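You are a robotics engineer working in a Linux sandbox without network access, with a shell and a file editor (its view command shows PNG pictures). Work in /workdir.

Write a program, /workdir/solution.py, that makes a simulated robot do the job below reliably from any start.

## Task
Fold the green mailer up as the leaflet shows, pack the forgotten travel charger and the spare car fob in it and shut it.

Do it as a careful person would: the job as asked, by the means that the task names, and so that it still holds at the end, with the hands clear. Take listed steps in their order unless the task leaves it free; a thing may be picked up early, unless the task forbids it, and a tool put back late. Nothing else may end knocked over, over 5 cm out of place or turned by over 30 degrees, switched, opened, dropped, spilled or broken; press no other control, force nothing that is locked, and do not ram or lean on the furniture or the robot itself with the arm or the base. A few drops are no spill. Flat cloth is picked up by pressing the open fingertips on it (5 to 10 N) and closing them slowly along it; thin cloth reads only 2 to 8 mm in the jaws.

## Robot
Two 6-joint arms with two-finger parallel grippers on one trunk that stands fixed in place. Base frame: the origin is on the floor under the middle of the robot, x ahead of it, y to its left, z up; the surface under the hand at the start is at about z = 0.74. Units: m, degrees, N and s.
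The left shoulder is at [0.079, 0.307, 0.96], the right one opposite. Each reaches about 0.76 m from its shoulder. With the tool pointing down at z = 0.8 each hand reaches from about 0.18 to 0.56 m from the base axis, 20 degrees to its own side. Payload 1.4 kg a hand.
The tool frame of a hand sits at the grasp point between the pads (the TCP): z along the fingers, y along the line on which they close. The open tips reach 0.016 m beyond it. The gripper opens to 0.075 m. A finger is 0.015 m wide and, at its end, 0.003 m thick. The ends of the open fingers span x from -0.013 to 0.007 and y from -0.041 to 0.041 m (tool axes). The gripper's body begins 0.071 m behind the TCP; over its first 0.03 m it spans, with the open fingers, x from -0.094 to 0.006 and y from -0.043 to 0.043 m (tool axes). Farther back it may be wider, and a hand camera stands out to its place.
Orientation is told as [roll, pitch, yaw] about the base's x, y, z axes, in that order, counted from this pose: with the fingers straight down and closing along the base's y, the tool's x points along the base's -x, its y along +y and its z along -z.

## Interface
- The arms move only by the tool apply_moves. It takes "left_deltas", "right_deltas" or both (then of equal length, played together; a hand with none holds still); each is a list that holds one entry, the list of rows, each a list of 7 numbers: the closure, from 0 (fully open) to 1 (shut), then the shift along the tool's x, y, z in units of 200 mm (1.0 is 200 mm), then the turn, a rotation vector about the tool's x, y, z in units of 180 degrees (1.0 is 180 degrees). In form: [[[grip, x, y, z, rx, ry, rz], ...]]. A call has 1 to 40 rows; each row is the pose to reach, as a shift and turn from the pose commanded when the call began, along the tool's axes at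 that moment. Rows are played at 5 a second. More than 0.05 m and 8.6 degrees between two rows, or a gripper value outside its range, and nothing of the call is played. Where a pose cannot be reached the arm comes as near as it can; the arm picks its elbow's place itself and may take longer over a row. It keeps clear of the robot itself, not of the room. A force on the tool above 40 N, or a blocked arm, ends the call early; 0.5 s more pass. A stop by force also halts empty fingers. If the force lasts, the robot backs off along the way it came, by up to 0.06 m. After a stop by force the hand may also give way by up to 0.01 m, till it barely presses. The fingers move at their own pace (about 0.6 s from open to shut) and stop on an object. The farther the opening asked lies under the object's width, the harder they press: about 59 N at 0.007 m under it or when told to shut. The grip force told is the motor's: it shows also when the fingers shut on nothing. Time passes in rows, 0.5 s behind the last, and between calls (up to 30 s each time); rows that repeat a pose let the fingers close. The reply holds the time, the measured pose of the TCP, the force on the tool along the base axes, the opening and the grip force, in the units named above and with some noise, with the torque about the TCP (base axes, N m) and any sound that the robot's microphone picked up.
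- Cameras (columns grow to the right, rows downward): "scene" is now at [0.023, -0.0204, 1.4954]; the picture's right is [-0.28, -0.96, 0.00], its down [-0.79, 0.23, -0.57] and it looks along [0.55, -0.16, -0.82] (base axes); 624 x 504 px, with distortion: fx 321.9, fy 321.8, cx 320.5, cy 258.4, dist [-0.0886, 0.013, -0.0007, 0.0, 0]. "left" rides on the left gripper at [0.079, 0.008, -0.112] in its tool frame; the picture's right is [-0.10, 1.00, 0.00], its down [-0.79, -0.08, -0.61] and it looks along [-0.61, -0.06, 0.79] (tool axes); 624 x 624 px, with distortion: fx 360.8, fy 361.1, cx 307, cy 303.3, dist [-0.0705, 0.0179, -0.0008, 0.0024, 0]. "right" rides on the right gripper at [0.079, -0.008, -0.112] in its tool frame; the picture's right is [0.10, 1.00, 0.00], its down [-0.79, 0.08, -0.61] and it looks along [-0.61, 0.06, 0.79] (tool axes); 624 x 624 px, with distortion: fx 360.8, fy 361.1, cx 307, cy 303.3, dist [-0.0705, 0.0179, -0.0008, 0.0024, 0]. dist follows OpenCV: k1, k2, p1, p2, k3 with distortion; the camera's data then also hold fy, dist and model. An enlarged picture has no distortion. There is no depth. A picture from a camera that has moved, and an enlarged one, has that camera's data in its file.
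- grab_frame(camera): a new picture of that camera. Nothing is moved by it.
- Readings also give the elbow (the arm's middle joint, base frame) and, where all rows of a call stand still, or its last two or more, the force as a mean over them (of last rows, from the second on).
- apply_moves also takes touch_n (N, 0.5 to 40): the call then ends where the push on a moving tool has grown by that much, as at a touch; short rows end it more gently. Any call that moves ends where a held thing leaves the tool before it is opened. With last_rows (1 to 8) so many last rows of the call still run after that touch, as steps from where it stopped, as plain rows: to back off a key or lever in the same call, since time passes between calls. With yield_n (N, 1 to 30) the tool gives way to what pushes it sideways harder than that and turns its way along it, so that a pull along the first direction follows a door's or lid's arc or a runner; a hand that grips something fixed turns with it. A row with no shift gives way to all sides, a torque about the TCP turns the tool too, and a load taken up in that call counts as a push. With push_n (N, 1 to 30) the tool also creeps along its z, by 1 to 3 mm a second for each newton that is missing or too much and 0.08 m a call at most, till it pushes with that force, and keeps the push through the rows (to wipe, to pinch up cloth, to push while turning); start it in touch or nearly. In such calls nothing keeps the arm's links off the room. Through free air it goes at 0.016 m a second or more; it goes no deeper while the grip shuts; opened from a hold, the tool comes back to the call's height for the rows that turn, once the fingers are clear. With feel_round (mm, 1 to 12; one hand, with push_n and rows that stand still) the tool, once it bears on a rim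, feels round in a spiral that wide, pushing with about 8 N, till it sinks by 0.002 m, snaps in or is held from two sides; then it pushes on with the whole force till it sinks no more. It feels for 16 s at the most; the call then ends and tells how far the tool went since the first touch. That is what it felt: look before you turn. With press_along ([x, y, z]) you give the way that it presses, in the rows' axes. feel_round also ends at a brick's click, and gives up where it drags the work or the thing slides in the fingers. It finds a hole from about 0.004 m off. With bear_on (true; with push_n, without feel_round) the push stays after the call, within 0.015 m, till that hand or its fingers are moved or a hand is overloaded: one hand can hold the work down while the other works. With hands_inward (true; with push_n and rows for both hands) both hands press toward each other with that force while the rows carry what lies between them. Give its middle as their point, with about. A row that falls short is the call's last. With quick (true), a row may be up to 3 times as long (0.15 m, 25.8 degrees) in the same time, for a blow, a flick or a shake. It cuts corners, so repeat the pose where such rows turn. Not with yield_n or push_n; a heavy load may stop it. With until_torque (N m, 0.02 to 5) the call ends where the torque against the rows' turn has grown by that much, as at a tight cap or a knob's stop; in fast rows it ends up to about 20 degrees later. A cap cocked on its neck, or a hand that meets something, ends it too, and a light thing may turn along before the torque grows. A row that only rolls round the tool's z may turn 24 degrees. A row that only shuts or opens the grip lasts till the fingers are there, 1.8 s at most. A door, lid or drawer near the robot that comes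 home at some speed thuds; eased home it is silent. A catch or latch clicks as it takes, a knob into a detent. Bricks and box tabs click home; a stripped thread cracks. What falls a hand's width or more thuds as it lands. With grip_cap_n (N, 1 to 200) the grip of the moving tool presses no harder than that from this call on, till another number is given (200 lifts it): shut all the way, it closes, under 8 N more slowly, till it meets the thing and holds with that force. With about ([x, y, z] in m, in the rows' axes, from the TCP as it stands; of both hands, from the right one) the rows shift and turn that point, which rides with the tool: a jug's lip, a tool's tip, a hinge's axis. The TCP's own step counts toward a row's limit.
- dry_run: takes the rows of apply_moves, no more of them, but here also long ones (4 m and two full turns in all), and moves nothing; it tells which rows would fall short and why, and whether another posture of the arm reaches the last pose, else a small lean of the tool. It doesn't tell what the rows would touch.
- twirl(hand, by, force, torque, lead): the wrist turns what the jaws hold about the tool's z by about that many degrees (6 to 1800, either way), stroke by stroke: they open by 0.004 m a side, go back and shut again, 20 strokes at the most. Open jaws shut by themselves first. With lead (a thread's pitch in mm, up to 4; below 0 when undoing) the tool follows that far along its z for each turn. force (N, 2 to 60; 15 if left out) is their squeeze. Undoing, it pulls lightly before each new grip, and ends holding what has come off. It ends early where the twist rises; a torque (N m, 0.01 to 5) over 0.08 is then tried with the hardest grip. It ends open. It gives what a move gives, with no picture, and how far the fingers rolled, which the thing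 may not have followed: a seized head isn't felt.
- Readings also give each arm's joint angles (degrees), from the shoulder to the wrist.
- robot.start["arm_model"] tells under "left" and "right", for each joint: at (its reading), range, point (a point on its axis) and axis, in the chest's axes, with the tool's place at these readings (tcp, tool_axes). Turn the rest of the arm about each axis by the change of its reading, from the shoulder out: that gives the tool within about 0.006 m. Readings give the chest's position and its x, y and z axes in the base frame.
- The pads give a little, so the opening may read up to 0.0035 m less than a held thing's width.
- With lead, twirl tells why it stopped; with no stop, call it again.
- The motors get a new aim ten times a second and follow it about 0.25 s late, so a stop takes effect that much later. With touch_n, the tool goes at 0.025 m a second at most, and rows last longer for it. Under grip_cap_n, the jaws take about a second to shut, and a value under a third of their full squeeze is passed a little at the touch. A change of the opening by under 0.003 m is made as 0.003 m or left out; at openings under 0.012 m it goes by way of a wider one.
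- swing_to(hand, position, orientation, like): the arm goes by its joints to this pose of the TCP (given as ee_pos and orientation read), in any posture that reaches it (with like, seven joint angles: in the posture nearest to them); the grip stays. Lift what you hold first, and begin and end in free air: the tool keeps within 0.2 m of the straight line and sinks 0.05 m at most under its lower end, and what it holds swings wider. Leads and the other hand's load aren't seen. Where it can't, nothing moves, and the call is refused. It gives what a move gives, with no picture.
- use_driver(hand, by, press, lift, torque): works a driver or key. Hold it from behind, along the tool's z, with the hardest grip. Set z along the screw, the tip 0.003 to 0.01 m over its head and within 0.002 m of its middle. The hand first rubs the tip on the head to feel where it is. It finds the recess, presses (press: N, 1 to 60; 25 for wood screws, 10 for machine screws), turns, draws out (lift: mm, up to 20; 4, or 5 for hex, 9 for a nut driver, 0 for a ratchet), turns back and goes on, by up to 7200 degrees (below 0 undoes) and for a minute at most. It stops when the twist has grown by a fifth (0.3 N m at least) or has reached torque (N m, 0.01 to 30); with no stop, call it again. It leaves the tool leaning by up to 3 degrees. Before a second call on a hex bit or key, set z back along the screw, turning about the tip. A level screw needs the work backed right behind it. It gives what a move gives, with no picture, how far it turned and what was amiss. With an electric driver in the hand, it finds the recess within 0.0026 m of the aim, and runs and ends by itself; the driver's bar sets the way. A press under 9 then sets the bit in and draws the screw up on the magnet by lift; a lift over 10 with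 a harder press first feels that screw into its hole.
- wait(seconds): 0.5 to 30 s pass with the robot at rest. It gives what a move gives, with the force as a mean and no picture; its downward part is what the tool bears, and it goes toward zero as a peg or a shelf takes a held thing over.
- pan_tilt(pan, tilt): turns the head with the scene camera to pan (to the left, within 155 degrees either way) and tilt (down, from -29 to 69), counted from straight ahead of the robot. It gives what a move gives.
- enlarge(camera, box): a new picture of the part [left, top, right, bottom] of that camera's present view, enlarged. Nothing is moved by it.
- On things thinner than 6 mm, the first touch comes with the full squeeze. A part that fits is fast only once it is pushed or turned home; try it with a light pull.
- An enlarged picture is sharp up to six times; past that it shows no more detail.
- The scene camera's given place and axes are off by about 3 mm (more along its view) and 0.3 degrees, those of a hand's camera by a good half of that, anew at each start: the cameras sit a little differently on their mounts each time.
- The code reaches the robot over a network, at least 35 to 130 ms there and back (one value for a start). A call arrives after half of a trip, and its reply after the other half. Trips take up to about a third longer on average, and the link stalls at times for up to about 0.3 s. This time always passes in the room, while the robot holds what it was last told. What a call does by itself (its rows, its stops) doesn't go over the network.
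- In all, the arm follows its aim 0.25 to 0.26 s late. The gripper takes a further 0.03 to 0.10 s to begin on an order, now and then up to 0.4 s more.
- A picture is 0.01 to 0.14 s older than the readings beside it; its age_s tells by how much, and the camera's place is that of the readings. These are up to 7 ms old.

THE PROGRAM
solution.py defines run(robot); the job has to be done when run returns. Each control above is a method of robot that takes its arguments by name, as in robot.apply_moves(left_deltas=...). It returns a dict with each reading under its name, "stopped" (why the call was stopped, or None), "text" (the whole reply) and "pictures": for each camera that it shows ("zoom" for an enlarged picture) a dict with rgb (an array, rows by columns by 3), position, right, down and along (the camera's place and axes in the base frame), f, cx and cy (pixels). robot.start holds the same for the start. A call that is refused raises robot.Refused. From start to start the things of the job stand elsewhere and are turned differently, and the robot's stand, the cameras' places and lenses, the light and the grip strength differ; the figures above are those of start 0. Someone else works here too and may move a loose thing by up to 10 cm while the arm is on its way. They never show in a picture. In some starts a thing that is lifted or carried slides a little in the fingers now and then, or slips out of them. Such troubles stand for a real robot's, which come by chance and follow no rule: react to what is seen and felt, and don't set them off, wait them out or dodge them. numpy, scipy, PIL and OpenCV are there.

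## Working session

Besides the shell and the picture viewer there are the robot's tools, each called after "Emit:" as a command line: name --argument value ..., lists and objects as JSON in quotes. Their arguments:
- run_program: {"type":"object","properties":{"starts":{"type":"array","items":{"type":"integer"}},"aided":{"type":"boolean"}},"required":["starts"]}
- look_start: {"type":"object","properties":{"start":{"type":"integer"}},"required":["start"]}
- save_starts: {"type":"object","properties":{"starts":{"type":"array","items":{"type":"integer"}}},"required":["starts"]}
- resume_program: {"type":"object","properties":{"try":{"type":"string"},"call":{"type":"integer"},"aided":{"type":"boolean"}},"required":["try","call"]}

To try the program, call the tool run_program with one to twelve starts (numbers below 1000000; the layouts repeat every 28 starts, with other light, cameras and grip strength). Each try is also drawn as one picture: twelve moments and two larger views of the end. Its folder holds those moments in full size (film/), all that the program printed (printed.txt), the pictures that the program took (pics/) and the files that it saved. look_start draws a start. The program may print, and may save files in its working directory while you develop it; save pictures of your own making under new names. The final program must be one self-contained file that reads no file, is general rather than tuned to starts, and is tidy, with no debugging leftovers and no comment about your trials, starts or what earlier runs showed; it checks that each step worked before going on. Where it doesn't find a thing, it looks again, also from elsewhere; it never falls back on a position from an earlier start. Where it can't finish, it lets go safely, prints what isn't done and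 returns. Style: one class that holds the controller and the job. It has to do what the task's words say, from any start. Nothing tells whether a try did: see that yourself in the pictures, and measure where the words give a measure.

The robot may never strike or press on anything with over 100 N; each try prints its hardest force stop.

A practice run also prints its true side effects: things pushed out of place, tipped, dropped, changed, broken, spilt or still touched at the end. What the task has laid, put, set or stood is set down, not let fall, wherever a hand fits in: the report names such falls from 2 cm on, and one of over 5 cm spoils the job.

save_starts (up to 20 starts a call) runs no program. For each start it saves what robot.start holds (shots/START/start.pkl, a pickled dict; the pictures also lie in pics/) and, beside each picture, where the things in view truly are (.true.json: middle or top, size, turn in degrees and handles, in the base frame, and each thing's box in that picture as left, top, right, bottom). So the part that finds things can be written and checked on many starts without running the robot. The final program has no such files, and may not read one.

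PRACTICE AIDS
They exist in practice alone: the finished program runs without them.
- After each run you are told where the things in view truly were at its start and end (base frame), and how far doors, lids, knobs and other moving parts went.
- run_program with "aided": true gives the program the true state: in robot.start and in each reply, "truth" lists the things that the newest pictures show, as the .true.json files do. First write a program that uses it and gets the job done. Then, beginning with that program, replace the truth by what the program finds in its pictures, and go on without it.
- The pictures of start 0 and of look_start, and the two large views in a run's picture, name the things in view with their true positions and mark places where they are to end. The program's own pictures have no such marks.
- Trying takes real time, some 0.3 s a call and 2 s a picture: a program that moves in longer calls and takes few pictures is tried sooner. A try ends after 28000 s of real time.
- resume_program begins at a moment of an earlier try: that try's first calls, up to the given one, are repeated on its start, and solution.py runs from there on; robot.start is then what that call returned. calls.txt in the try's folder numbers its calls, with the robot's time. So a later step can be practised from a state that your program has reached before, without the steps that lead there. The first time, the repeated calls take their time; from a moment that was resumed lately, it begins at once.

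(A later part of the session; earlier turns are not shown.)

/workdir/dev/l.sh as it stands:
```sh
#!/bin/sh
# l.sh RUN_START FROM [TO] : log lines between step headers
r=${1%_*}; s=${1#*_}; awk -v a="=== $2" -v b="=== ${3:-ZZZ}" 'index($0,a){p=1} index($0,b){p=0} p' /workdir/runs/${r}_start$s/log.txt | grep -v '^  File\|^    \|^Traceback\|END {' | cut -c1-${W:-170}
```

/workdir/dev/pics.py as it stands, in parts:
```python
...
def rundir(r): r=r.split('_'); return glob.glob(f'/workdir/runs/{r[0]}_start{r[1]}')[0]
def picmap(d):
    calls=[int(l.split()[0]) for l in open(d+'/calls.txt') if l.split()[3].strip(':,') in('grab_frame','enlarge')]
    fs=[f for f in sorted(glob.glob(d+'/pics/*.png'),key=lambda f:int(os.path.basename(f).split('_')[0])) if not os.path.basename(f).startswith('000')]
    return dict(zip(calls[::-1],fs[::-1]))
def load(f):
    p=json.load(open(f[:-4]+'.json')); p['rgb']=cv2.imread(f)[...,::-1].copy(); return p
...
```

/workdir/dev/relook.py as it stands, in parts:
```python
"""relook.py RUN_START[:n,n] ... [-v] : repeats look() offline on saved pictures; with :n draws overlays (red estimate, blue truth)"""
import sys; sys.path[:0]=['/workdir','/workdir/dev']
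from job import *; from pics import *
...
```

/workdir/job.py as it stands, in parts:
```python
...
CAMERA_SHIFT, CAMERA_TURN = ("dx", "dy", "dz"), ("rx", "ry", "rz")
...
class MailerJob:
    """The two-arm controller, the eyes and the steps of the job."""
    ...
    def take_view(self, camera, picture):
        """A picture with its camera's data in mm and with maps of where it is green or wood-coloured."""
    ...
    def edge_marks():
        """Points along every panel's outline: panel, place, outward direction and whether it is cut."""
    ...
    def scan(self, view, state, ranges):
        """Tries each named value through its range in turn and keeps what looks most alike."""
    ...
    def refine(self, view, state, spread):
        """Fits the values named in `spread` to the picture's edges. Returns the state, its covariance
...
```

View /workdir/tmp/a.png

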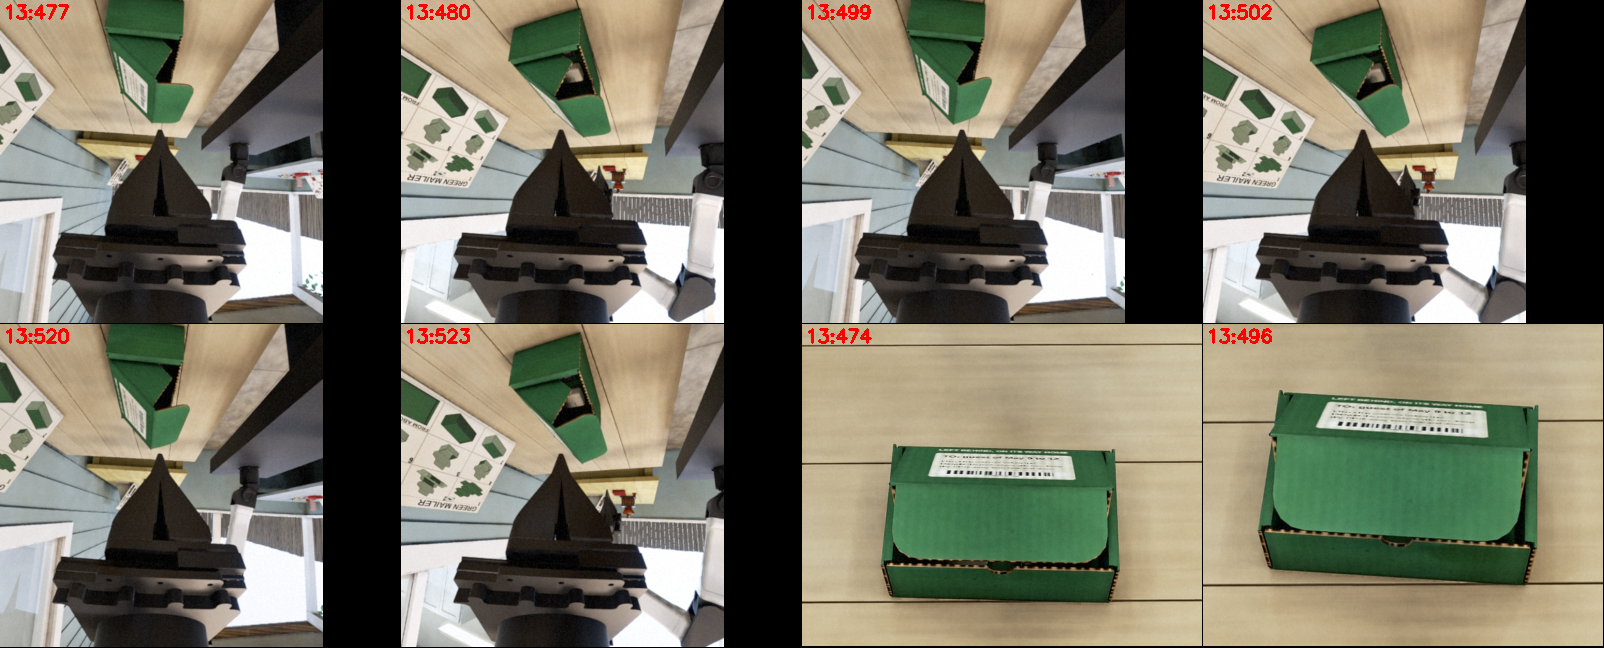

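```bash
cd /workdir; cat dev/pics.py dev/relook.py; cat > dev/sidefit.py <<'X'
import sys,glob,pickle,json; sys.path[:0]=['/workdir','/workdir/dev']
from pics import *
import job; from job import *
J=MailerJob.__new__(MailerJob); J.marks=J.edge_marks()
for r in sys.argv[1:]:
    d=rundir(r); P=picmap(d)
    for f in sorted(glob.glob(d+'/side_*.pkl'),key=lambda f:int(f.split('_')[-1][:-4]))[:8]:
        s=pickle.load(open(f,'rb')); p=P[s['n']]; c=json.load(open(p[:-4]+'.json'))
        J.wood=dict(s['wood']); J.fixed=s['fixed']
        pic=dict(c,rgb=cv2.imread(p)[...,::-1].copy(),position=s['place']/1000,right=s['axes'][0],down=s['axes'][1],along=s['axes'][2])
        v=J.take_view('right',pic)
        st={**s['mailer'],**dict.fromkeys(CAMERA_SHIFT+CAMERA_TURN,0.0),'tuck':50.}
        st=J.scan(v,st,{'tuck':(20,120)}); t0=st['tuck']
        spread={**dict.fromkeys(CAMERA_SHIFT,4),**dict.fromkeys(CAMERA_TURN,1),'lid':5,'tuck':10}
        st,cov,sup=J.refine(v,st,spread)
        print(r,s['n'],s['pose'],'true L%.0f T%.0f'%(s['truth']['lid'],s['truth']['tuck']),'scan %.0f'%t0,'fit L%+.1f T%+.1f'%(st['lid']-s['truth']['lid'],st['tuck']-s['truth']['tuck']),'sd',np.sqrt(np.diag(cov))[-2:].round(1),'cam',np.round([st[k] for k in CAMERA_SHIFT+CAMERA_TURN],1),sup['tuck'],sum(sup.values()))
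X
python3 dev/sidefit.py 054_2 054_13 054_20 054_24
```

```text
import glob,json,cv2,numpy as np,os
def rundir(r): r=r.split('_'); return glob.glob(f'/workdir/runs/{r[0]}_start{r[1]}')[0]
def picmap(d):
    calls=[int(l.split()[0]) for l in open(d+'/calls.txt') if l.split()[3].strip(':,') in('grab_frame','enlarge')]
    fs=[f for f in sorted(glob.glob(d+'/pics/*.png'),key=lambda f:int(os.path.basename(f).split('_')[0])) if not os.path.basename(f).startswith('000')]
    return dict(zip(calls[::-1],fs[::-1]))
def load(f):
    p=json.load(open(f[:-4]+'.json')); p['rgb']=cv2.imread(f)[...,::-1].copy(); return p
def montage(ims,cols,W,labels=None):
    out=[]
    for n,i in enumerate(ims):
        i=(255*(i/255.)**.8).astype('u1'); h=int(W*504/624); k=min(W/i.shape[1],h/i.shape[0]); i=cv2.resize(i,None,fx=k,fy=k,interpolation=cv2.INTER_AREA)
        o=np.zeros((h+1,W+1,3),'u1'); o[:i.shape[0],:i.shape[1]]=i[:h+1,:W+1]
        if labels: cv2.putText(o,labels[n],(3,18),0,.6,(0,0,255),2)
        out.append(o)
    while len(out)%cols: out.append(0*out[0])
    cv2.imwrite('/workdir/tmp/a.png',np.vstack([np.hstack(out[i:i+cols]) for i in range(0,len(out),cols)]))
"""relook.py RUN_START[:n,n] ... [-v] : repeats look() offline on saved pictures; with :n draws overlays (red estimate, blue truth)"""
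import sys; sys.path[:0]=['/workdir','/workdir/dev']
from job import *; from pics import *
import pickle
def short(n): return ''.join(w[0] for w in n.split()).upper()
class J(MailerJob):
    def __init__(s): s.marks=s.edge_marks()
    def enlarge(s,*a): s.view=s.take_view('scene',load(s.pic)); return s.view
    def relocate(s): pass
def looks(r):
    d=rundir(r); P=picmap(d)
    for m in pickle.load(open(d+'/meta.pkl','rb')):
        if m['n'] in P: yield m,P[m['n']]
def relook(j,m,pic):
    j.pic=pic; j.wood=dict(m['wood']); j.mailer=dict(m['before']); j.fixed=m['fixed']
    try: j.look(m['ranges']); return True
    except RuntimeError: return False
def draw(j,states):
    im=cv2.resize(cv2.imread(j.pic),None,fx=2,fy=2)
    for st,c in states:
        for o in j.outlines(st): cv2.polylines(im,[np.round(8*(2*j.project(j.view,o)+.5)).astype('i4')],True,c,1,cv2.LINE_AA,3)
    return im
if __name__=='__main__':
    j=J(); ims=[]; lab=[]; lim=float(os.environ.get('LIM',4.5))
    for a in sys.argv[1:]:
        r,_,ns=a.partition(':'); ns=[int(n) for n in ns.split(',') if n]
        for m,pic in looks(r):
            if ns and m['n'] not in ns: continue
            ok=relook(j,m,pic); e=j.mailer; t={**e,**m['truth']}
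            bad=[f'{short(k)}{e[k]:.0f}({e[k]-t[k]:+.0f})' for k in CREASES if k not in j.fixed and abs(e[k]-t[k])>lim]
            if bad or ns or not ok or max(abs(e['x']-t['x']),abs(e['y']-t['y']))>9: print(r,m['n'],'' if ok else 'FAILED','dx%.0f dy%.0f'%(e['x']-t['x'],e['y']-t['y']),*bad,'|',*map(short,m['ranges'] or []))
            if ns: ims.append(draw(j,[(e,(0,0,255)),({**t,'x':e['x'],'y':e['y'],'yaw':e['yaw']},(255,0,0))])); lab.append(f'{r}:{m["n"]}')
    if ims: montage(ims,min(len(ims),3 if len(ims)>4 else 2),520 if len(ims)>4 else 780,lab)
054_2 500 0 true L45 T48 scan 52 fit L-1.5 T+0.9 sd [0.5 1.2] cam [-2.9 -2.9 -2.3 -0.2  0.2 -0.7] 48 201
054_2 503 1 true L45 T48 scan 50 fit L-2.7 T+0.7 sd [0.5 1.4] cam [-0.3 -6.   3.1  0.3  0.2  0.3] 45 262
054_2 522 0 true L45 T67 scan 65 fit L-1.1 T+1.4 sd [0.4 1. ] cam [-2.9 -4.7 -2.3 -0.2 -0.1 -0.6] 47 220
054_2 525 1 true L45 T67 scan 65 fit L-2.3 T+0.7 sd [0.4 1.2] cam [-1.3 -5.8  3.4  0.3  0.1  0.2] 44 259
054_2 543 0 true L45 T67 scan 68 fit L-1.0 T+1.7 sd [0.4 1.1] cam [-2.8 -4.3 -2.5 -0.2 -0.  -0.6] 47 205
054_2 546 1 true L45 T67 scan 62 fit L-2.2 T+0.5 sd [0.4 1.2] cam [-1.5 -5.7  3.4  0.3  0.1  0.2] 46 252
054_2 564 0 true L44 T66 scan 65 fit L-1.0 T+1.5 sd [0.4 1. ] cam [-2.9 -3.9 -2.3 -0.2 -0.  -0.6] 48 200
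054_2 567 1 true L44 T66 scan 62 fit L-2.2 T+0.4 sd [0.5 1.3] cam [-1.7 -5.6  3.7  0.3  0.1  0.2] 43 256
054_13 477 0 true L46 T47 scan 48 fit L-1.7 T+0.6 sd [0.7 1.2] cam [-1.5 -1.8 -2.5 -0.5 -0.1 -0.4] 48 198
054_13 480 1 true L46 T47 scan 45 fit L-2.3 T+0.2 sd [0.5 1.4] cam [ 0.4 -4.4  2.1 -0.   0.2  0.4] 47 255
054_13 499 0 true L46 T68 scan 68 fit L-1.2 T+1.4 sd [0.4 1. ] cam [-2.4 -3.1 -2.6 -0.5 -0.3 -0.4] 47 217
054_13 502 1 true L46 T68 scan 65 fit L-2.0 T+0.0 sd [0.4 1.1] cam [ 0.1 -4.3  3.   0.2  0.2  0.3] 44 253
054_13 520 0 true L43 T67 scan 68 fit L-1.1 T+1.4 sd [0.5 1.1] cam [-1.9 -3.2 -2.5 -0.4 -0.2 -0.4] 47 181
054_13 523 1 true L43 T67 scan 65 fit L-2.2 T-0.4 sd [0.4 1.3] cam [-0.1 -4.8  3.3  0.2  0.2  0.5] 41 271
054_13 541 0 true L47 T68 scan 68 fit L-1.0 T+1.0 sd [0.5 0.9] cam [-2.5 -3.2 -2.1 -0.4 -0.2 -0.5] 47 195
054_13 544 1 true L47 T68 scan 65 fit L-1.8 T-0.1 sd [0.4 1.1] cam [-0.6 -4.8  2.9  0.2  0.3  0.2] 46 239
054_20 520 0 true L44 T48 scan 45 fit L-2.6 T+1.2 sd [0.8 1.5] cam [-1.8 -1.  -2.6 -0.6  0.2 -0.9] 39 184
054_20 523 1 true L44 T48 scan 48 fit L-4.0 T+1.7 sd [0.5 1.4] cam [-1.2 -5.1  4.8 -0.2 -0.   0.2] 44 277
054_20 542 0 true L44 T68 scan 70 fit L-2.1 T+2.1 sd [0.7 1. ] cam [-2.1 -1.3 -2.4 -0.5 -0.1 -0.6] 44 199
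054_20 545 1 true L44 T68 scan 75 fit L-3.3 T+2.7 sd [0.4 1.3] cam [-0.5 -5.3  3.8 -0.3  0.1  0.3] 38 263
054_20 563 0 true L43 T68 scan 68 fit L-1.5 T+1.9 sd [0.5 1.2] cam [-1.8 -2.9 -1.9 -0.4  0.1 -0.8] 41 195
054_20 566 1 true L43 T68 scan 72 fit L-3.2 T+2.5 sd [0.5 1.5] cam [-1.3 -5.1  4.3 -0.2 -0.2  0.1] 40 253
054_20 584 0 true L43 T68 scan 68 fit L-2.6 T+2.4 sd [0.7 1.1] cam [-0.7 -1.2 -2.5 -0.4 -0.1 -0.3] 43 190
054_20 587 1 true L43 T68 scan 70 fit L-3.1 T+2.3 sd [0.5 1.5] cam [-1.3 -5.2  4.  -0.2 -0.1  0.1] 40 245
054_24 476 0 true L46 T47 scan 48 fit L-0.4 T-0.3 sd [0.4 1.2] cam [-1.9 -0.5 -1.5  0.1  0.1 -0.5] 40 212
054_24 479 1 true L46 T47 scan 50 fit L-1.4 T-0.5 sd [0.4 1.3] cam [ 0.5 -3.5  2.7  0.5  0.1  0.3] 49 272
054_24 498 0 true L46 T67 scan 62 fit L-0.2 T-0.4 sd [0.4 0.9] cam [-1.6 -2.6 -0.5  0.2 -0.2 -0.2] 47 224
054_24 501 1 true L46 T67 scan 65 fit L-1.0 T-0.2 sd [0.4 1.1] cam [-0.2 -3.3  3.6  0.6  0.   0.3] 46 270
054_24 519 0 true L45 T67 scan 62 fit L-0.1 T-0.3 sd [0.4 1. ] cam [-1.3 -2.8 -0.5  0.2 -0.1 -0.2] 47 218
054_24 522 1 true L45 T67 scan 65 fit L-1.0 T-0.6 sd [0.4 1.1] cam [ 0.  -3.9  3.6  0.6  0.   0.3] 47 257
054_24 540 0 true L44 T66 scan 62 fit L-0.7 T-0.2 sd [0.6 0.9] cam [-0.1 -1.7 -1.2  0.1 -0.1 -0.1] 48 197
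054_24 543 1 true L44 T66 scan 65 fit L-1.1 T-0.7 sd [0.4 1.1] cam [-0.1 -3.9  3.2  0.6  0.   0.3] 47 259
```

```bash
cd /workdir; for s in 9 17; do echo "--- $s"; W=190 dev/l.sh 054_$s "roll in the" | sed -n 1,32p; done
```

```text
--- 9
[272 t317] === roll in the left side (wall 724)
[274 t319]  r[72,68,167] e[1,1,2] F[4,0,2] w2.4 |  x388 tilt3 RO4
[276 t321]  l[255,0,40] e[0,-1,1] F[-2,-2,1] | 
[278 t323]  l[218,0,6] e[1,-1,-1] F[1,0,-1] | 
[280 t324]  r[60,68,165] e[2,0,0] F[3,-1,6] w2.4 |  tilt0 LO5 LR3 LI3
[282 t326]  l[140,0,114] e[2,0,0] F[1,2,-2] |  LO60 LR8 LI7
[284 t328]  l[47,0,93] e[2,0,1] F[-2,2,2] |  F81 LFE94 LO91 LR52 LI14 LBE98
[286 t329]  l[43,0,55] e[3,3,3] F[-2,2,2] |  LR73 LI42 LBE95
[288 t331]  l[69,0,23] e[-1,5,4] F[-1,1,3] |  LFE89 LO89 LI85 LBE90
[290 t332]  l[88,0,18] e[-2,6,8] F[-1,0,7] w8.4 |  LR68 LI112
[292 t335]  l[90,10,24] e[-1,-7,-6] F[1,-2,15] w9.1 |  F82 LR71 LI109
[294 t337]  l[90,4,93] e[2,-2,-4] F[0,0,-1] |  LFE84 LO63 LR40 LI65
[296 t340]  l[270,375,175] e[-1,-1,0] F[-2,0,-1] |  RO0 LI63
[297 t340] LOOK(0.2s) x391(+3.0) y0(+3.2) yaw-92(-0.5) F81(-1) B84(+1) T3(+0) RFE88(+2) RBE97(+2)
[297 t340] === press the left tabs home (wall 786)
[299 t344]  l[91,0,95] e[0,0,2] F[-2,2,0] |  LO50
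[301 t348]  l[91,0,100] e[2,0,-3] F[0,0,-1] |  LFE79 LO46
[303 t351]  l[270,375,175] e[0,0,1] F[-3,-2,-1] | 
[304 t351] LOOK(0.2s) x391(+2.7) y0(+3.2) yaw-92(-0.5) F81(-1) B84(+1) T3(+0) RFE88(+2) RBE96(+2)
[306 t356]  l[93,8,34] e[-1,18,37] F[-9,3,21] |  x402 y-5 yaw-93 LFE77 B86 LO41 LR50 LI69
[308 t358]  l[93,8,34] e[-7,13,12] F[1,-1,0] |  x399 LFE84 L1 LO27 LR46 LI79
[308 t358] WITHDRAW
RuntimeError: the left hand missed its hold on the mailer
[328 t371]   !! right hand would fall short: row 5, 6 (row 5: joint 4 at its end (1 is at the shoulder); short by 0.01 m and 1.0 degrees; no clear posture reaches the last pose from here; it
[331 t374] LOOK(0.2s) x399(+2.3) y-4(+3.2) yaw-94(-0.6) F81(-1) B82(+1) T9(-0) RFE88(+2) RBE96(+2)
[333 t378]  r[58,59,164] e[-1,0,-2] F[3,0,-1] |  x397 y-7 B81 LO40 LR38 T9 LI62
[335 t380]  r[58,59,164] e[-1,0,-3] F[0,-1,1] w2.1 |  x394 B87 T3
[337 t381]  r[58,59,164] e[0,-1,-4] F[0,0,4] w2.1 | 
[338 t381] LOOK(0.2s) x397(+2.1) y-3(+3.8) yaw-94(-0.0) F81(-1) B88(+1) T3(+1) RFE88(+1) RBE96(+2)
[340 t386]  l[93,8,34] e[12,25,26] F[-1,4,11] |  x399 F85 LFE73 B89 LO26 LR53 LI72 LBE82
[342 t387]  l[93,8,34] e[-2,13,10] F[2,-1,2] |  x397 F82 LFE84 B87 L2 LO23 LR41 LI70 LBE95
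[342 t387] WITHDRAW
--- 17
[312 t367] === roll in the left side (wall 812)
[314 t369]  r[71,67,166] e[-1,1,1] F[2,0,2] w2.2 |  tilt4 RO4
[316 t371]  l[255,0,40] e[0,-2,0] F[-2,-2,1] | 
[318 t373]  l[218,0,6] e[1,0,-2] F[1,1,0] | 
[320 t374]  r[59,67,164] e[1,0,0] F[-3,0,6] w2.2 |  tilt0 LI2 LR3 LO5
[322 t376]  l[140,0,114] e[1,1,-2] F[2,2,-1] |  LI7 LR8 LO60
[324 t378]  l[47,0,93] e[4,1,2] F[0,3,2] |  LI14 F80 LFE97 LR48 LO91 LBE101
[326 t380]  l[43,0,55] e[5,2,3] F[-1,1,4] |  LI39 LR73
[328 t381]  l[69,0,23] e[0,4,5] F[0,-1,2] |  LI84 LFE89 LO89 LBE90
[330 t382]  l[88,0,18] e[0,5,9] F[-3,2,7] w8.4 |  LI111 LR69
[332 t385]  l[93,9,25] e[3,-6,-6] F[2,-1,14] w9.2 |  F82
[334 t388]  l[95,2,94] e[1,-2,-3] F[0,0,0] |  LI66 LFE84 LR38 LO58
[336 t391]  l[270,375,175] e[1,0,0] F[-2,0,-1] |  RO0 LI64
[337 t391] LOOK(0.2s) x394(-0.4) y0(+2.4) yaw-91(-0.3) F81(-1) B84(+0) L3(+1) RFE88(+2) RBE96(+2)
[337 t391] === press the left tabs home (wall 887)
[339 t394]  l[91,0,95] e[0,-1,0] F[-2,2,0] |  LO50
[341 t398]  l[91,0,100] e[1,0,-1] F[1,0,-2] |  LFE79 LO46
[343 t401]  l[270,375,175] e[0,0,1] F[-2,-1,-1] | 
[344 t401] LOOK(0.2s) x393(+0.3) y0(+2.5) yaw-91(-0.2) F81(-1) B84(-0) L4(+1) RFE89(+2) RBE96(+2)
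[346 t406]  l[93,8,34] e[1,16,36] F[-10,3,21] |  x404 y-4 yaw-92 LI71 LFE77 LR48 LO41 B86
[348 t407]  l[93,8,34] e[-4,11,8] F[2,0,1] |  x400 LI78 LFE75 LR44 LO24 LBE85 L1
[348 t407] WITHDRAW
RuntimeError: the left hand missed its hold on the mailer
[368 t421]   !! right hand would fall short: row 5, 6 (row 5: joint 4 at its end (1 is at the shoulder); short by 0.017 m and 0.0 degrees; no clear posture reaches the last pose from here; i
[371 t424] LOOK(0.3s) x398(-0.4) y-4(+3.4) yaw-94(-0.7) F80(-1) B81(+0) T8(-2) RFE88(+2) RBE96(+2)
[373 t428]  r[58,59,164] e[0,0,-3] F[3,1,0] |  x398 y-7 LI63 LR37 LO38 B81 T10
[375 t430]  r[58,59,164] e[-1,-1,-2] F[-1,0,0] w2.2 |  x396 yaw-94 B87 T3
[377 t432]  r[58,59,164] e[1,-1,-4] F[0,1,4] w2.2 | 
[378 t432] LOOK(0.2s) x395(+0.3) y-3(+2.9) yaw-94(-0.4) F80(-1) B87(-0) RFE88(+2) RBE96(+2)
[380 t436]  l[93,8,34] e[3,29,34] F[1,3,10] |  x407 y-9 LI75 F81 LFE83 LR46 B91 LBE87 L-1
[382 t438]  l[93,8,34] e[-2,14,12] F[2,1,1] |  x402 LI72 LR41 LO24 LBE93
[382 t438] WITHDRAW
```

```bash
cd /workdir; for s in 1 2 4 13 20 24; do echo "--- $s"; grep -B1 "=== roll in" runs/054_start$s/log.txt | head -1 | cut -c1-130; W=150 dev/l.sh 054_$s "roll in the" "pack" | awk '/=== roll/{c++} c==1' | grep -E "LOOK|===|heard| w[0-9]|\[9[01],0,|\[47,|\[43,|\[69," | sed -e 's/RFE.*$//;s/LFE[0-9]*(.*$//' | tail -n +4 | cut -c1-140; done
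```

```text
--- 1
[295 t344] LOOK(0.6s) x381(-3.2) y-3(+4.1) yaw-90(-0.4) F81(+0) B83(-1) L3(+1) LFE87(+2) LBE94(+1) RFE88(+2) RBE92(+2)
[307 t355]  l[47,0,93] e[2,0,2] F[-1,2,3] |  LFE94 LO91 LR49 LI14 LBE96
[309 t356]  l[43,0,55] e[2,1,1] F[0,1,4] |  LR73 LI37
[311 t357]  l[69,0,23] e[0,4,5] F[0,-1,3] |  LFE89 LO89 LR79 LI77 LBE89
[313 t358]  l[88,0,18] e[0,5,10] F[-2,1,6] w8.5 |  y-8 LO90 LR68 LI112
[315 t362]  l[92,9,25] e[1,-9,-13] F[4,-2,11] w9.2 |  LR73 LI107 L3
[320 t368] LOOK(0.2s) x383(-3.0) y-4(+4.2) yaw-91(+0.0) F83(+0) B83(-1) L3(+1) 
[320 t368] === press the left tabs home (wall 815)
[322 t371]  l[91,0,95] e[1,-3,1] F[-1,1,-1] | 
[324 t375]   !! heard: click, click
[324 t375]  l[91,0,100] e[1,-1,-2] F[1,0,-1] |  F87 LR80 LI99 B87 L1
[327 t378] LOOK(0.2s) x385(-2.4) y-4(+4.4) yaw-91(-0.2) F89(+2) B86(-1) 
--- 2
[304 t344] LOOK(0.7s) x389(-0.6) y1(+0.5) yaw-90(-0.5) F81(-1) B84(-0) L3(+1) LFE88(+2) LBE98(+2) RFE90(+2) RBE97(+2) RO-3(-3)
[316 t355]  r[47,0,93] e[2,0,1] F[0,-1,2] |  
[318 t356]  r[43,0,55] e[2,1,2] F[0,-1,3] |  RR80 RI30
[320 t357]  r[69,0,23] e[-2,4,5] F[0,0,3] |  
[322 t358]  r[88,0,18] e[-2,5,9] F[-3,-2,5] w8.5 |  RR68 L3 RI112
[324 t361]  r[90,9,24] e[1,-8,-11] F[1,2,14] w9.2 |  RR78 RI102
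[329 t367] LOOK(0.2s) x391(-1.1) y4(+1.6) yaw-90(+0.0) F82(-1) B84(-0) L4(+1) 
[329 t367] === press the right tabs home (wall 869)
[331 t370]  r[91,0,95] e[1,-1,0] F[-2,-2,0] | 
[333 t374]   !! heard: click, click
[333 t374]  r[91,0,100] e[1,-1,-3] F[-1,0,0] |  F88 B87 RR80 L0 RI99
[336 t378] LOOK(0.2s) x391(-0.8) y3(+1.3) yaw-90(+0.0) F89(+1) B86(-1) 
--- 4
[324 t369] LOOK(0.7s) x395(+1.4) y-2(+0.5) yaw-91(+0.5) F82(-1) B83(-1) L3(+1) LFE84(+2) LBE98(+1) RFE89(+2) RBE96(+1)
[336 t380]  l[47,0,93] e[4,2,2] F[-1,2,2] |  F81 LI14 LR53 LFE100 LO92 LBE103
[338 t382]  l[43,0,55] e[-1,4,5] F[0,-1,2] |  LI37 LR76 LFE98 LBE98
[340 t383]  l[69,0,23] e[-2,4,6] F[-1,-1,2] |  LI84 LR73 LFE89 LO89 LBE90
[342 t384]  l[88,0,18] e[-2,5,11] F[-2,2,6] w8.3 |  LI112 LR68
[344 t387]  l[90,9,27] e[-2,-9,-10] F[3,-2,11] w9.1 |  LI109 LR71
[349 t393] LOOK(0.2s) x397(+0.9) y-2(-0.2) yaw-91(-0.2) F81(-1) B82(-0) 
[349 t393] === press the left tabs home (wall 868)
[351 t397]  l[91,0,95] e[1,0,1] F[1,0,0] | 
[353 t401]  l[91,0,100] e[3,-1,-2] F[-1,1,-1] |  LI107
[356 t404] LOOK(0.2s) x397(+1.8) y-2(-0.0) yaw-91(-0.3) F82(-1) B82(-0) 
[360 t411]  l[93,8,34] e[-1,0,3] F[0,0,0] w8.6 | 
[362 t413]  l[92,8,32] e[1,-21,-23] F[4,-3,7] w9.6 |  x391 y1 LR74
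[368 t423]  l[91,0,95] e[2,0,-2] F[-1,2,0] | 
[370 t427]  l[91,0,100] e[1,0,-1] F[1,-2,-1] |  LI101 LR79
[373 t430] LOOK(0.2s) x392(+1.0) y1(+0.1) yaw-91(-0.0) F82(-1) B83(-0) T3(+0) 
[377 t436]  l[93,8,34] e[-1,1,2] F[0,-1,0] w8.6 |  LI103
[379 t439]  l[92,9,31] e[-2,-8,-7] F[2,-2,13] w9.4 |  LI101
[385 t449]  l[91,0,95] e[3,-2,1] F[-2,2,0] | 
[387 t453]   !! heard: click, click
[387 t453]  l[91,0,100] e[1,0,-2] F[0,-2,0] |  tilt2 F88 B87 LI99 L-1 LR80
[390 t456] LOOK(0.2s) x394(+2.6) y2(+0.7) yaw-91(-0.2) F89(+1) B86(-1) 
--- 13
[287 t346] LOOK(0.7s) x387(+7.0) y6(+1.6) yaw-90(+0.3) F82(-1) B84(+0) LFE88(+2) LBE96(+2) RFE87(+2) RBE95(+1)
[299 t358]  r[47,0,93] e[5,0,0] F[-2,-4,1] |  RBE98 
[301 t360]  r[43,0,55] e[3,2,3] F[-1,-1,4] |  RBE96 RR82 RI31
[303 t361]  r[69,0,23] e[-2,4,3] F[-1,-1,2] |  RBE89 
[305 t362]  r[88,0,18] e[-2,4,8] F[-1,0,5] w8.3 |  RR68 RI112
[307 t365]   !! heard: click, click
[307 t365]  r[90,8,24] e[3,-10,-14] F[2,2,13] w9.1 |  B85 F86 RR82 RI99
[312 t372] LOOK(0.2s) x390(+8.1) y7(+2.1) yaw-89(+0.0) F88(+0) B87(-0) 
[312 t372] === press the right tabs home (wall 802)
[313 t372] LOOK(0.2s) x390(+8.2) y7(+2.1) yaw-89(+0.0) F88(+0) B87(-0) 
--- 20
[278 t342] LOOK(0.7s) x380(-3.8) y2(+3.8) yaw-90(+0.5) F81(-1) B84(+0) L3(+1) LFE88(+2) LBE97(+2) LO-3(-3) RFE92(+4) RBE94(+2) RO-
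[290 t353]  l[47,0,93] e[2,0,1] F[-1,2,2] |  LFE95 LO91 LR50 LI14 LBE98
[292 t355]  l[43,0,55] e[3,1,1] F[-2,2,2] |  LR79 LI34
[294 t356]  l[69,0,23] e[-1,3,4] F[0,0,2] |  LFE89 LO89 LR81 LI74 LBE90
[296 t358]  l[88,0,18] e[-2,4,8] F[-3,2,6] w8.5 |  y-4 LO90 LR68 LI112
[298 t361]  l[91,8,24] e[1,-5,-4] F[1,0,17] w9.2 |  LR75 LI105
[303 t367] LOOK(0.2s) x384(-4.2) y-1(+2.3) yaw-90(+0.9) F82(-1) B84(-0) L4(+1) 
[303 t367] === press the left tabs home (wall 854)
[305 t371]  l[91,0,95] e[1,-1,0] F[-1,2,-1] | 
[307 t375]   !! heard: click, click
[307 t375]  l[91,0,100] e[1,-1,-2] F[2,-2,0] |  F87 B87 LR80 LI99 L-0
[310 t378] LOOK(0.2s) x385(-3.5) y-0(+2.7) yaw-90(+0.9) F88(+0) B87(-0) 
--- 24
[278 t335] LOOK(0.8s) x395(+0.4) y3(+2.1) yaw-91(-0.0) F81(-1) B82(-1) L4(+2) LFE87(+2) LBE98(+2) RFE87(+2) RBE98(+1)
[290 t346]  r[47,0,93] e[4,1,0] F[-2,-2,2] |  
[292 t348]  r[43,0,55] e[3,3,2] F[-2,-2,4] |  RR77 RI36 RBE101
[294 t350]  r[69,0,23] e[-2,4,6] F[0,0,1] |  
[296 t351]  r[88,0,18] e[-2,4,10] F[-2,-1,6] w8.3 |  RO90 RR68 RI112
[298 t354]  r[90,8,26] e[2,-7,-10] F[2,1,13] w9.2 |  RR73 RI107 L3
[303 t360] LOOK(0.2s) x399(+0.0) y6(+2.8) yaw-91(+0.5) F81(-1) B83(-1) L3(+1) 
[303 t360] === press the right tabs home (wall 816)
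[305 t364]  r[91,0,95] e[1,-1,1] F[-1,0,0] | 
[307 t368]   !! heard: click, click
[307 t368]  r[91,0,100] e[1,0,-2] F[1,0,0] |  F87 RR80 RI99 B87 L0
[310 t371] LOOK(0.2s) x400(+1.4) y5(+2.1) yaw-90(+0.6) F88(+0) B86(-1) 
```

```bash
cd /workdir; W=170 dev/l.sh 054_2 "raise the front" "turn the mailer" | head -24; for s in 1 4 9 13 17 20 24; do W=150 dev/l.sh 054_$s "raise the front" "turn the mailer" | grep -E "table dz|,-25,[25]\]" | tr '\n' ' ' | sed 's/\[[0-9]* t[0-9]*\]//g' | cut -c1-200; echo; done; sed -n 1,127p dev/fake.py
```

```text
[157 t165] === raise the front wall (wall 371)
[159 t169]  l[10,-20,150] e[0,1,2] F[0,0,1] | 
[161 t170]  l[15,-20,47] e[-1,-1,3] F[0,-1,2] | 
[163 t172]  l[15,-20,7] e[-2,-4,1] F[-2,0,14] | 
[165 t174]  r[139,-25,48] e[0,-2,1] F[-2,1,1] | 
[167 t176]  r[139,-25,2] e[0,-2,-2] F[-2,1,2] | 
[167 t176]   table dz 1.8
[169 t178]   !! stopped in row 4 (right hand): the force on the tool passed its limit at 40 N (the readings are from after the stop); the commanded pose is now the measur
[169 t178]  r[110,-25,5] e[9,0,1] F[0,0,0] |  y-31 B77
[169 t178] WITHDRAW
RuntimeError: a move was cut short: stopped in row 4 (right hand): the force on the tool passed its limit at 40 N (the readings are from after the stop); the commanded po
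[192 t194] LOOK(0.6s) x384(-2.3) y-31(+0.4) yaw1(-0.4) F13(+1) B77(-0) T23(+11)
[194 t199]  l[10,-20,150] e[-1,0,3] F[1,-1,2] | 
[196 t200]  l[15,-20,47] e[-3,-1,2] F[0,0,2] | 
[198 t203]  l[15,-20,7] e[-2,-4,0] F[-1,0,14] | 
[200 t205]  r[139,-25,48] e[2,-1,0] F[0,0,0] | 
[202 t207]  r[139,-25,2] e[2,1,1] F[-1,-1,3] | 
[202 t207]   table dz -0.9
[204 t208]  r[110,-25,5] e[5,0,-2] F[-1,0,1] | 
[206 t211]  r[13,-25,32] e[6,-2,2] F[-2,-7,8] |  LFE-7 F139 RFE-7
[209 t223]  r[90,-25,45] e[0,0,0] F[-2,1,0] |  LFE-1 F83 RFE-1
[211 t224]  r[160,-20,80] e[-1,-2,0] F[0,0,-1] l[10,-20,42] e[1,-1,-4] F[0,1,-1] |  y-29
[213 t227]  l[200,-20,210] e[0,0,2] F[-2,0,0] | 
[215 t229]  l[270,375,175] e[-1,0,0] F[-1,-1,-1] r[270,375,175] e[1,0,-1] F[-3,-1,-1] | 
  l[139,-25,2] e[1,-2,-1] F[-1,0,1] |     table dz 1.3   l[110,-25,5] e[1,-1,-2] F[1,3,-1] |  

  l[139,-25,2] e[2,-2,-3] F[0,0,1] |     table dz 2.5   l[110,-25,5] e[5,0,-2] F[0,2,-1] |  

  l[139,-25,2] e[2,1,-2] F[0,1,1] |     table dz 2.5   l[110,-25,5] e[2,0,-1] F[0,3,0] |  

  r[139,-25,2] e[1,-2,-3] F[-1,0,2] |     table dz 2.8   r[110,-25,5] e[3,-1,-2] F[0,-2,-1] |  

  l[139,-25,2] e[1,1,-1] F[1,2,0] |     table dz 1.2   l[110,-25,5] e[1,-1,-2] F[2,1,-1] |  

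  l[139,-25,2] e[1,0,-1] F[1,1,1] |     table dz 1.0   l[110,-25,5] e[1,0,-2] F[1,1,0] |  

  r[139,-25,2] e[1,-1,-1] F[3,-2,0] |     table dz 1.3   r[110,-25,5] e[4,0,-2] F[1,-5,0] |  

"""offline run of job.py: kinematics only. usage: fake.py START[,START] [audit]"""
import sys,pickle,json,os,time
sys.path.insert(0,'/workdir'); sys.path.insert(0,'/workdir/dev')
from job import *
import job
from model import hand_pts,poly_d,tube
from scipy.spatial import cKDTree
np.set_printoptions(precision=0,suppress=True,linewidth=200)
class Robot:
    class Refused(Exception): pass
    def __init__(s,k): s.start=pickle.load(open(f'/workdir/shots/{k}/start.pkl','rb'))
END={'kink the front':{'front':11},'kink the tuck':{'tuck':12},'raise the back':{'back':78},'raise the front':{'front':84},'turn the mailer to':{'back':71},'bend the tuck':{'tuck':44},'lower':{'lid':48},'curl':{'tuck':63},'tuck the':{'lid':68,'tuck':104},'press the lid':{'lid':90,'tuck':90}}
class Fake(MailerJob):
    def __init__(s,k,audit=False):
        MailerJob.__init__(s,Robot(k)); s.k=k; s.audit=audit; s.t=0; s.reading=dict(s.reading); s.w=2
        T={t['name'].split()[-1]:t for t in json.load(open(f'/workdir/shots/{k}/pics/000_scene.true.json'))['things']}
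        if 'fob' not in T: T['fob']=dict(centre=[.5,-.55],yaw=30)
        f=lambda t:dict(x=1000*t['centre'][0],y=1000*t['centre'][1],yaw=t['yaw'])
        s.it={n:f(T[n]) for n in ITEMS}; s.m0=dict(dict.fromkeys(CREASES,0.),**f(T['mailer'])); s.packed=set(); s.q=dict(s.posture); s.low=(99,''); s.what=''; s.end={}; s.slow=False; s.log=[]
        s.scene=s.take_view('scene',s.reading['pictures']['scene']); s.cur=None; s.hits={}; s.n=0
    def call(s,name,**kw):
        s.t+=kw.get('seconds',.2); return dict(text='',stopped=None)
    def grab(s): return s.scene
    def find_blank(s,v): return dict(s.m0)
    def look(s,r=None):
        if r is not None: s.mailer.update(s.end)
    def relocate(s): pass
    def read_table(s,v):
        MailerJob.read_table(s,v); s.back_limit=max(665,s.front_edge+470); c=s.cells; s.room=np.minimum.reduce([c[...,0]-s.front_edge,s.back_limit-c[...,0],480-c[...,1],c[...,1]+580]).clip(0)
    def sight_blank(s,h): s.sightings[h].append(0)
    def fit_errors(s,h): return [0]*len(s.sightings[h])
    def find_item(s,n): s.rest(); s.cur=n; return s.it[n]
    def hand_view(s,h): pass
    def item_candidates(s,v,n): return []
    def fit_item(s,v,n,*a): return s.it[n],.9
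    def take(s,h,n,*a):
        s.w=ITEMS[n][1]; R=a[1].axes; s.log.append(f'take {n[0]}{h[0]} cam{bearing(R[:,0]):.0f} lean{np.degrees(np.arccos(-R[2,2])):.0f} at({a[0]["x"]:.0f},{a[0]["y"]:.0f},{a[0]["yaw"]:.0f})'); return MailerJob.take(s,h,n,*a)
    def set_down(s,h,way,frame):
        if frame is None: s.packed.add(s.cur); s.it[s.cur]=dict(x=0,y=0,yaw=0)
        else:
            w=mirrored(way) if h=='left' else way; s.it[s.cur]=dict(x=w.at[1],y=-w.at[0],yaw=bearing(w.axes[:,0])-90); s.log.append(f'parked {vec(w.at[1],-w.at[0])}')
        MailerJob.set_down(s,h,way,frame); s.w=2
    def is_packed(s,n): return n in s.packed
    def width(s,h): return 70 if s.what.startswith('kink') else s.w
    def read_pose(s,h): return s.command[h][:2] if hasattr(s,'command') else MailerJob.read_pose(s,h)
    def where(s,h,point=(0,0,TIP),frame=None):
        keep=s.command[h]; s.command[h]=(*s.ideal[h][:2],keep[2]); r=MailerJob.where(s,h,point,frame); s.command[h]=keep; return r
    def withdraw(s):
        if s.what: raise SystemError(s.what)
    def attempt(s,step):
        s.what=step.what; s.slow=False; s.n=0
        s.end=next((dict(v) for k,v in END.items() if step.what.startswith(k)),{})
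        if step.what.endswith(('ear','wing')): s.end={step.what.split('the ')[1]:93}
        MailerJob.attempt(s,step)
        if s.audit: print(f'{s.t:.0f} {step.what}')
    def move(s,paths,speed=180,frame=None,**kw):
        if s.what.startswith('press the') and kw.get('partly') and 'squeeze' in kw: s.clicks+=2
        s.n+=1; s.ideal=getattr(s,'ideal',dict(s.command)); goals={}
        for h,p in paths.items():
            goals[h]=[]
            for w in p+p[-1:]*(max(map(len,paths.values()))-len(p)):
                q,m=s.plan(h,s.placed(h,w,frame)); s.joints_for(h,s.placed(h,w,frame))
                if m<3: print('  MARGIN',s.k,s.what,s.n,h,round(m),s.placed(h,w,frame).at,q)
                if m<s.low[0]: s.low=(round(m),s.what,s.n)
                q=s.joints_for(h,s.placed(h,w._replace(force=(0,0,0)),frame)); goals[h].append((*s.forward(h,q)[:2],w.gap))
        s.goals=goals; s.speed=speed; MailerJob.move(s,paths,speed,frame,**kw)
    def play(s,goals,speed,**kw):
        rows={h:[] for h in goals}
        for leg in zip(*s.goals.values()):
            st=[s.ideal[h] for h in goals]; tr=[turn_of(a[1].T@g[1]) for a,g in zip(st,leg)]
            n=int(np.ceil(max(1,*(np.linalg.norm(t)/min(8,speed/10) for t in tr),*(5*np.linalg.norm(g[0]-a[0])/speed for a,g in zip(st,leg))))); s.t+=n*.2
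            n*=2 if s.audit else 1
            for h,a,g,t in zip(goals,st,leg,tr):
                rows[h]+=[(a[0]+f*(g[0]-a[0]),a[1]@spin(t,f),g[2]) for f in np.arange(1,n+1)/n]; s.ideal[h]=g
        s.t+=.6
        for h in goals: s.command[h]=goals[h][-1]
        if speed<=120: s.slow=True
        hits={}; N=len(rows[h])
        def note(k,d,i):
            if k not in hits or d<hits[k][0]: hits[k]=(d,i)
        for i in range(N):
            C={}
            for h in HANDS:
                if h in rows:
                    keep=s.posture[h]; s.posture[h]=s.q[h]; q,m=s.inverse(h,*rows[h][i][:2]); s.posture[h]=keep
                    if m<1: note(f'{h[0]}:IK',m,i)
                    if m>-99: s.q[h]=q
                C[h]=s.cloud(h,s.q[h],rows[h][i][2] if h in rows else s.ideal[h][2])
                if h not in rows: continue
                X,L=C[h]; k=(X[:,2]<900)&(X[:,2]>780)
                if k.any() and X[k,0].min()<165: note(h[0]+':plate',X[k,0].min()-150,i)
                j=np.where(np.isin(L,('tip','fin')),1e4,X[:,2]).argmin()
                if X[j,2]<748: note(f'{h[0]}:table/{L[j]}',X[j,2]-740,i)
                k=(X[:,2]<1050)&(np.abs(X[:,1])<200)
                if k.any() and X[k,0].max()>650: note(h[0]+':leaflet',665-X[k,0].max(),i)
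                for n,f in s.it.items():
                    if n==s.cur and s.what.endswith((n,'way')): continue
                    d=np.linalg.norm((np.abs((X-(f['x'],f['y'],750))@spin(UP,f['yaw']))-vec(*ITEMS[n])/2).clip(0),axis=1).min()
                    if d<12: note(f'{h[0]}:{n}',d,i)
                if s.audit and s.mailer and speed>120:
                    for nm,(R,t) in s.panel_frames({**s.mailer,**(s.end if s.slow else {})}).items():
                        Y=(X-t)@R; k=np.abs(Y[:,2])<14
                        if not k.any(): continue
                        d=np.hypot(poly_d(PANELS[nm][3][:,:2],Y[k,:2]),Y[k,2])-1.5
                        for part in set(L[k][d<8]): note(f'{h[0]}:{nm}/{part}',d[L[k]==part].min(),i)
            if np.linalg.norm(C['left'][0][0]-C['right'][0][0])<450:
                d,j=cKDTree(C['left'][0]).query(C['right'][0],distance_upper_bound=30); m=d.argmin()
                if d[m]<30: note(f"arms {C['left'][1][j[m]]}/{C['right'][1][m]}",d[m],i)
        if hits: print(f'  {s.k} {s.what} [{s.n}/{N}]',', '.join(f'{k} {d:.0f}@{i}' for k,(d,i) in hits.items()))
    HP={}
    def cloud(s,h,q,w):
        arm=s.arms[h]; turn,shift,P,W=np.eye(3),np.zeros(3),[],[]
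        for p,a,c in zip(arm['points'],arm['axes'],q-arm['at']):
            P.append(turn@p+shift); W.append(turn@a); st=spin(a,c); shift,turn=shift+turn@(p-st@p),turn@st
        p,R=turn@arm['tcp']+shift,turn@arm['tool']; w=round(w/5)*5
        if w not in s.HP: X,L=hand_pts(w); k=(L!='wrist')|(X[:,2]>-170); s.HP[w]=(X[k],L[k])
        X,L=s.HP[w]
        if not s.audit: return p+X[::3]@R.T,L[::3]
        j5=p+R@vec(-44,0,-166); o=unit(P[4]-j5); T=lambda a,b,r:1000*tube(a/1000,b/1000,r/1000)
        parts=[('fore',T(P[2],P[3],36)),('j4',T(P[3]-45*W[3],P[3]+45*W[3],34)),('j45',T(P[3],j5,33)),('motor',T(j5,j5+85*o,33))]
        return np.vstack([p+X@R.T]+[x for _,x in parts]),np.concatenate([L]+[[n]*len(x) for n,x in parts])
if __name__=='__main__':
    for k in (range(28) if sys.argv[1]=='all' else map(int,sys.argv[1].split(','))):
        j=Fake(k,len(sys.argv)>2)
        try: j.run()
        except SystemError as e: print('FAILED',k,e)
        print(k,'t%.0f'%j.t,'edge',j.front_edge,j.back_limit,j.low,j.log,flush=True)
```

```bash
cd /workdir; ls runs/054_start2/ | grep -v -E "state_|side_"; sed -n '164,171p' runs/054_start2/calls.txt | cut -c1-420; cat dev/model.py | sed -n 1,60p
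```

```text
calls.txt
film
film.png
log.txt
meta.pkl
pics
printed.txt
solution.py
164 172.4 s dry_run
165 174.4 s apply_moves
166 174.4 s dry_run
167 176.2 s apply_moves
168 176.2 s dry_run
169 177.7 s apply_moves
170 177.7 s dry_run
171 179.1 s apply_moves
from exp import *
def mir(p): return [(-u,v) for u,v in p][::-1]
def flipv(p): return [(u,-v) for u,v in p][::-1]
def sym(p): return p+mir(p)
EAR=[(93,60.5),(142.5,60.5),(145.8,64),(145.8,107.5),(121,121),(93,122.5)]
WING=[(84.8,126.5),(95,127.5),(105,132),(115,139.5),(125,150),(134,161),(142.3,173.5),(142.3,208.5),(84.8,228.5)]
PAN={'0':(None,None,None,sym([(96.2,-57.5),(96.2,57.5)])),
 'F':('0',(0,-57.5),(0,-1),sym([(93,-124.5),(93,-57.5)])),'B':('0',(0,57.5),(0,1),sym([(93,57.5),(93,124.6)])),
 'L':('B',(0,124.6),(0,1),sym([(84.8,124.6),(84.8,236.3)])),'T':('L',(0,236.3),(0,1),sym([(80,236.3)]+arc((60,276),20,0,90,4)))}
for S,k in(('R',1),('L',-1)):
    m=(lambda p:p) if k>0 else mir
    PAN[S+'FE']=('F',(93*k,0),(k,0),m(flipv(EAR))); PAN[S+'BE']=('B',(93*k,0),(k,0),m(EAR)); PAN[S+'W']=('L',(84.8*k,0),(k,0),m(WING))
    PAN[S+'O']=('0',(96.2*k,0),(k,0),m([(96.2,-58.5),(163.3,-58.5),(163.3,58.5),(96.2,58.5)]))
    PAN[S+'T']=(S+'O',(163.3*k,0),(k,0),m([(163.3,-54.7),(170.2,-54.7),(170.2,54.7),(163.3,54.7)]))
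    PAN[S+'I']=(S+'T',(170.2*k,0),(k,0),m([(170.2,-54.7),(234.5,-51.5),(234.5,51.5),(170.2,54.7)]))
def frames(ang):
    T={}
    for n,(par,p,o,_) in PAN.items():
        if par is None: T[n]=(np.eye(3),np.zeros(3)); continue
        R=rv(np.cross(A(*o,0),[0,0,1])*np.radians(ang.get(n,0))); p=A(*p,1.5); Rp,tp=T[par]; T[n]=(Rp@R,Rp@(p-R@p)+tp)
    return T
def at(ang,n,u,v,z=0): R,t=frames(ang)[n]; return R@A(u,v,z)+t
def hand_pts(w):
    P=[];L=[]
    for sg in(1,-1):
        for s_ in np.arange(0,88,4.):
            for x in np.linspace(-5-min(s_,65),6,int(4+s_/6)):
                for y in(0,np.interp(s_,[0,30,75],[3,7,25])): P.append((x,sg*(w/2+y),16-s_)); L.append('tip' if s_<10 else 'fin')
    for x in np.linspace(-94,6,12):
        for y in np.linspace(-43,43,10):
            for z in(-71,-86,-101): P.append((x,y,z)); L.append('body')
    for a in np.arange(0,6.28,.4):
        for z in np.arange(-230,-100,12): P.append((-45+32*np.cos(a),32*np.sin(a),z)); L.append('wrist')
    for x in np.arange(6,70,8): P.append((x,0,-105)); L.append('stick')
    for x in(64,79,94):
        for y in(-20,0,20):
            for z in(-100,-128): P.append((x,y,z)); L.append('cam')
    return np.array(P),np.array(L)
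def poly_d(poly,Q):
    a=np.array(poly,float); e=np.roll(a,-1,0)-a; d=Q[:,None]-a; t=np.clip((d*e).sum(-1)/(e*e).sum(-1),0,1)
    dist=np.linalg.norm(d-t[...,None]*e,axis=-1).min(1); c=e[:,0]*d[...,1]-e[:,1]*d[...,0]
    return np.where((c>=0).all(1)|(c<=0).all(1),0,dist)
def cloud(W,w=None):
    P,R,g=W[:3]; pt=W[3] if len(W)>3 and W[3] is not None else (0,0,TIP); X,L=hand_pts(75*(1-g) if w is None else w)
    return np.array(P)+(X-np.array(pt)*1000)@R.T,L
def clear(W,ang,lim=8,w=None):
    X,L=cloud(W,w); o=[]
    for n,(R,t) in frames(ang).items():
        Y=(X-t)@R; d=np.hypot(poly_d(PAN[n][3],Y[:,:2]),Y[:,2]-1.5)-1.5
        for part in('tip','fin','body','wrist','stick','cam'):
            m=d[L==part].min()
            if m<lim: o.append(f'{n}/{part}:{m:.0f}')
    i=X[:,2].argmin()
    if L[i]!='tip' and X[i,2]<lim: o.append(f'table/{L[i]}:{X[i,2]:.0f}')
    return ' '.join(o)
_st=pickle.load(open('/workdir/shots/4/start.pkl','rb')); _K={h:Kin(_st,h) for h in H}
def reach(h,W,xc,yc=0,yaw=-90):
    P,R,g=W[:3]; pt=W[3] if len(W)>3 and W[3] is not None else (0,0,TIP); RB=rz(yaw); R=RB@R; p=A(xc,yc,TAB)+RB@np.array(P)/1000-R@np.array(pt)
    q,e=_K[h].ik(p,R,it=80); m=_K[h].margin(q); X=A(xc,yc,TAB)+cloud(W)[0]@RB.T/1000; near=X[(X[:,2]<.90),0].min()
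    return ('far' if e>1e-3 else f'j{m.argmin()}:{m.min():.0f}')+(f' near{near:.3f}' if near<.17 else '')
```

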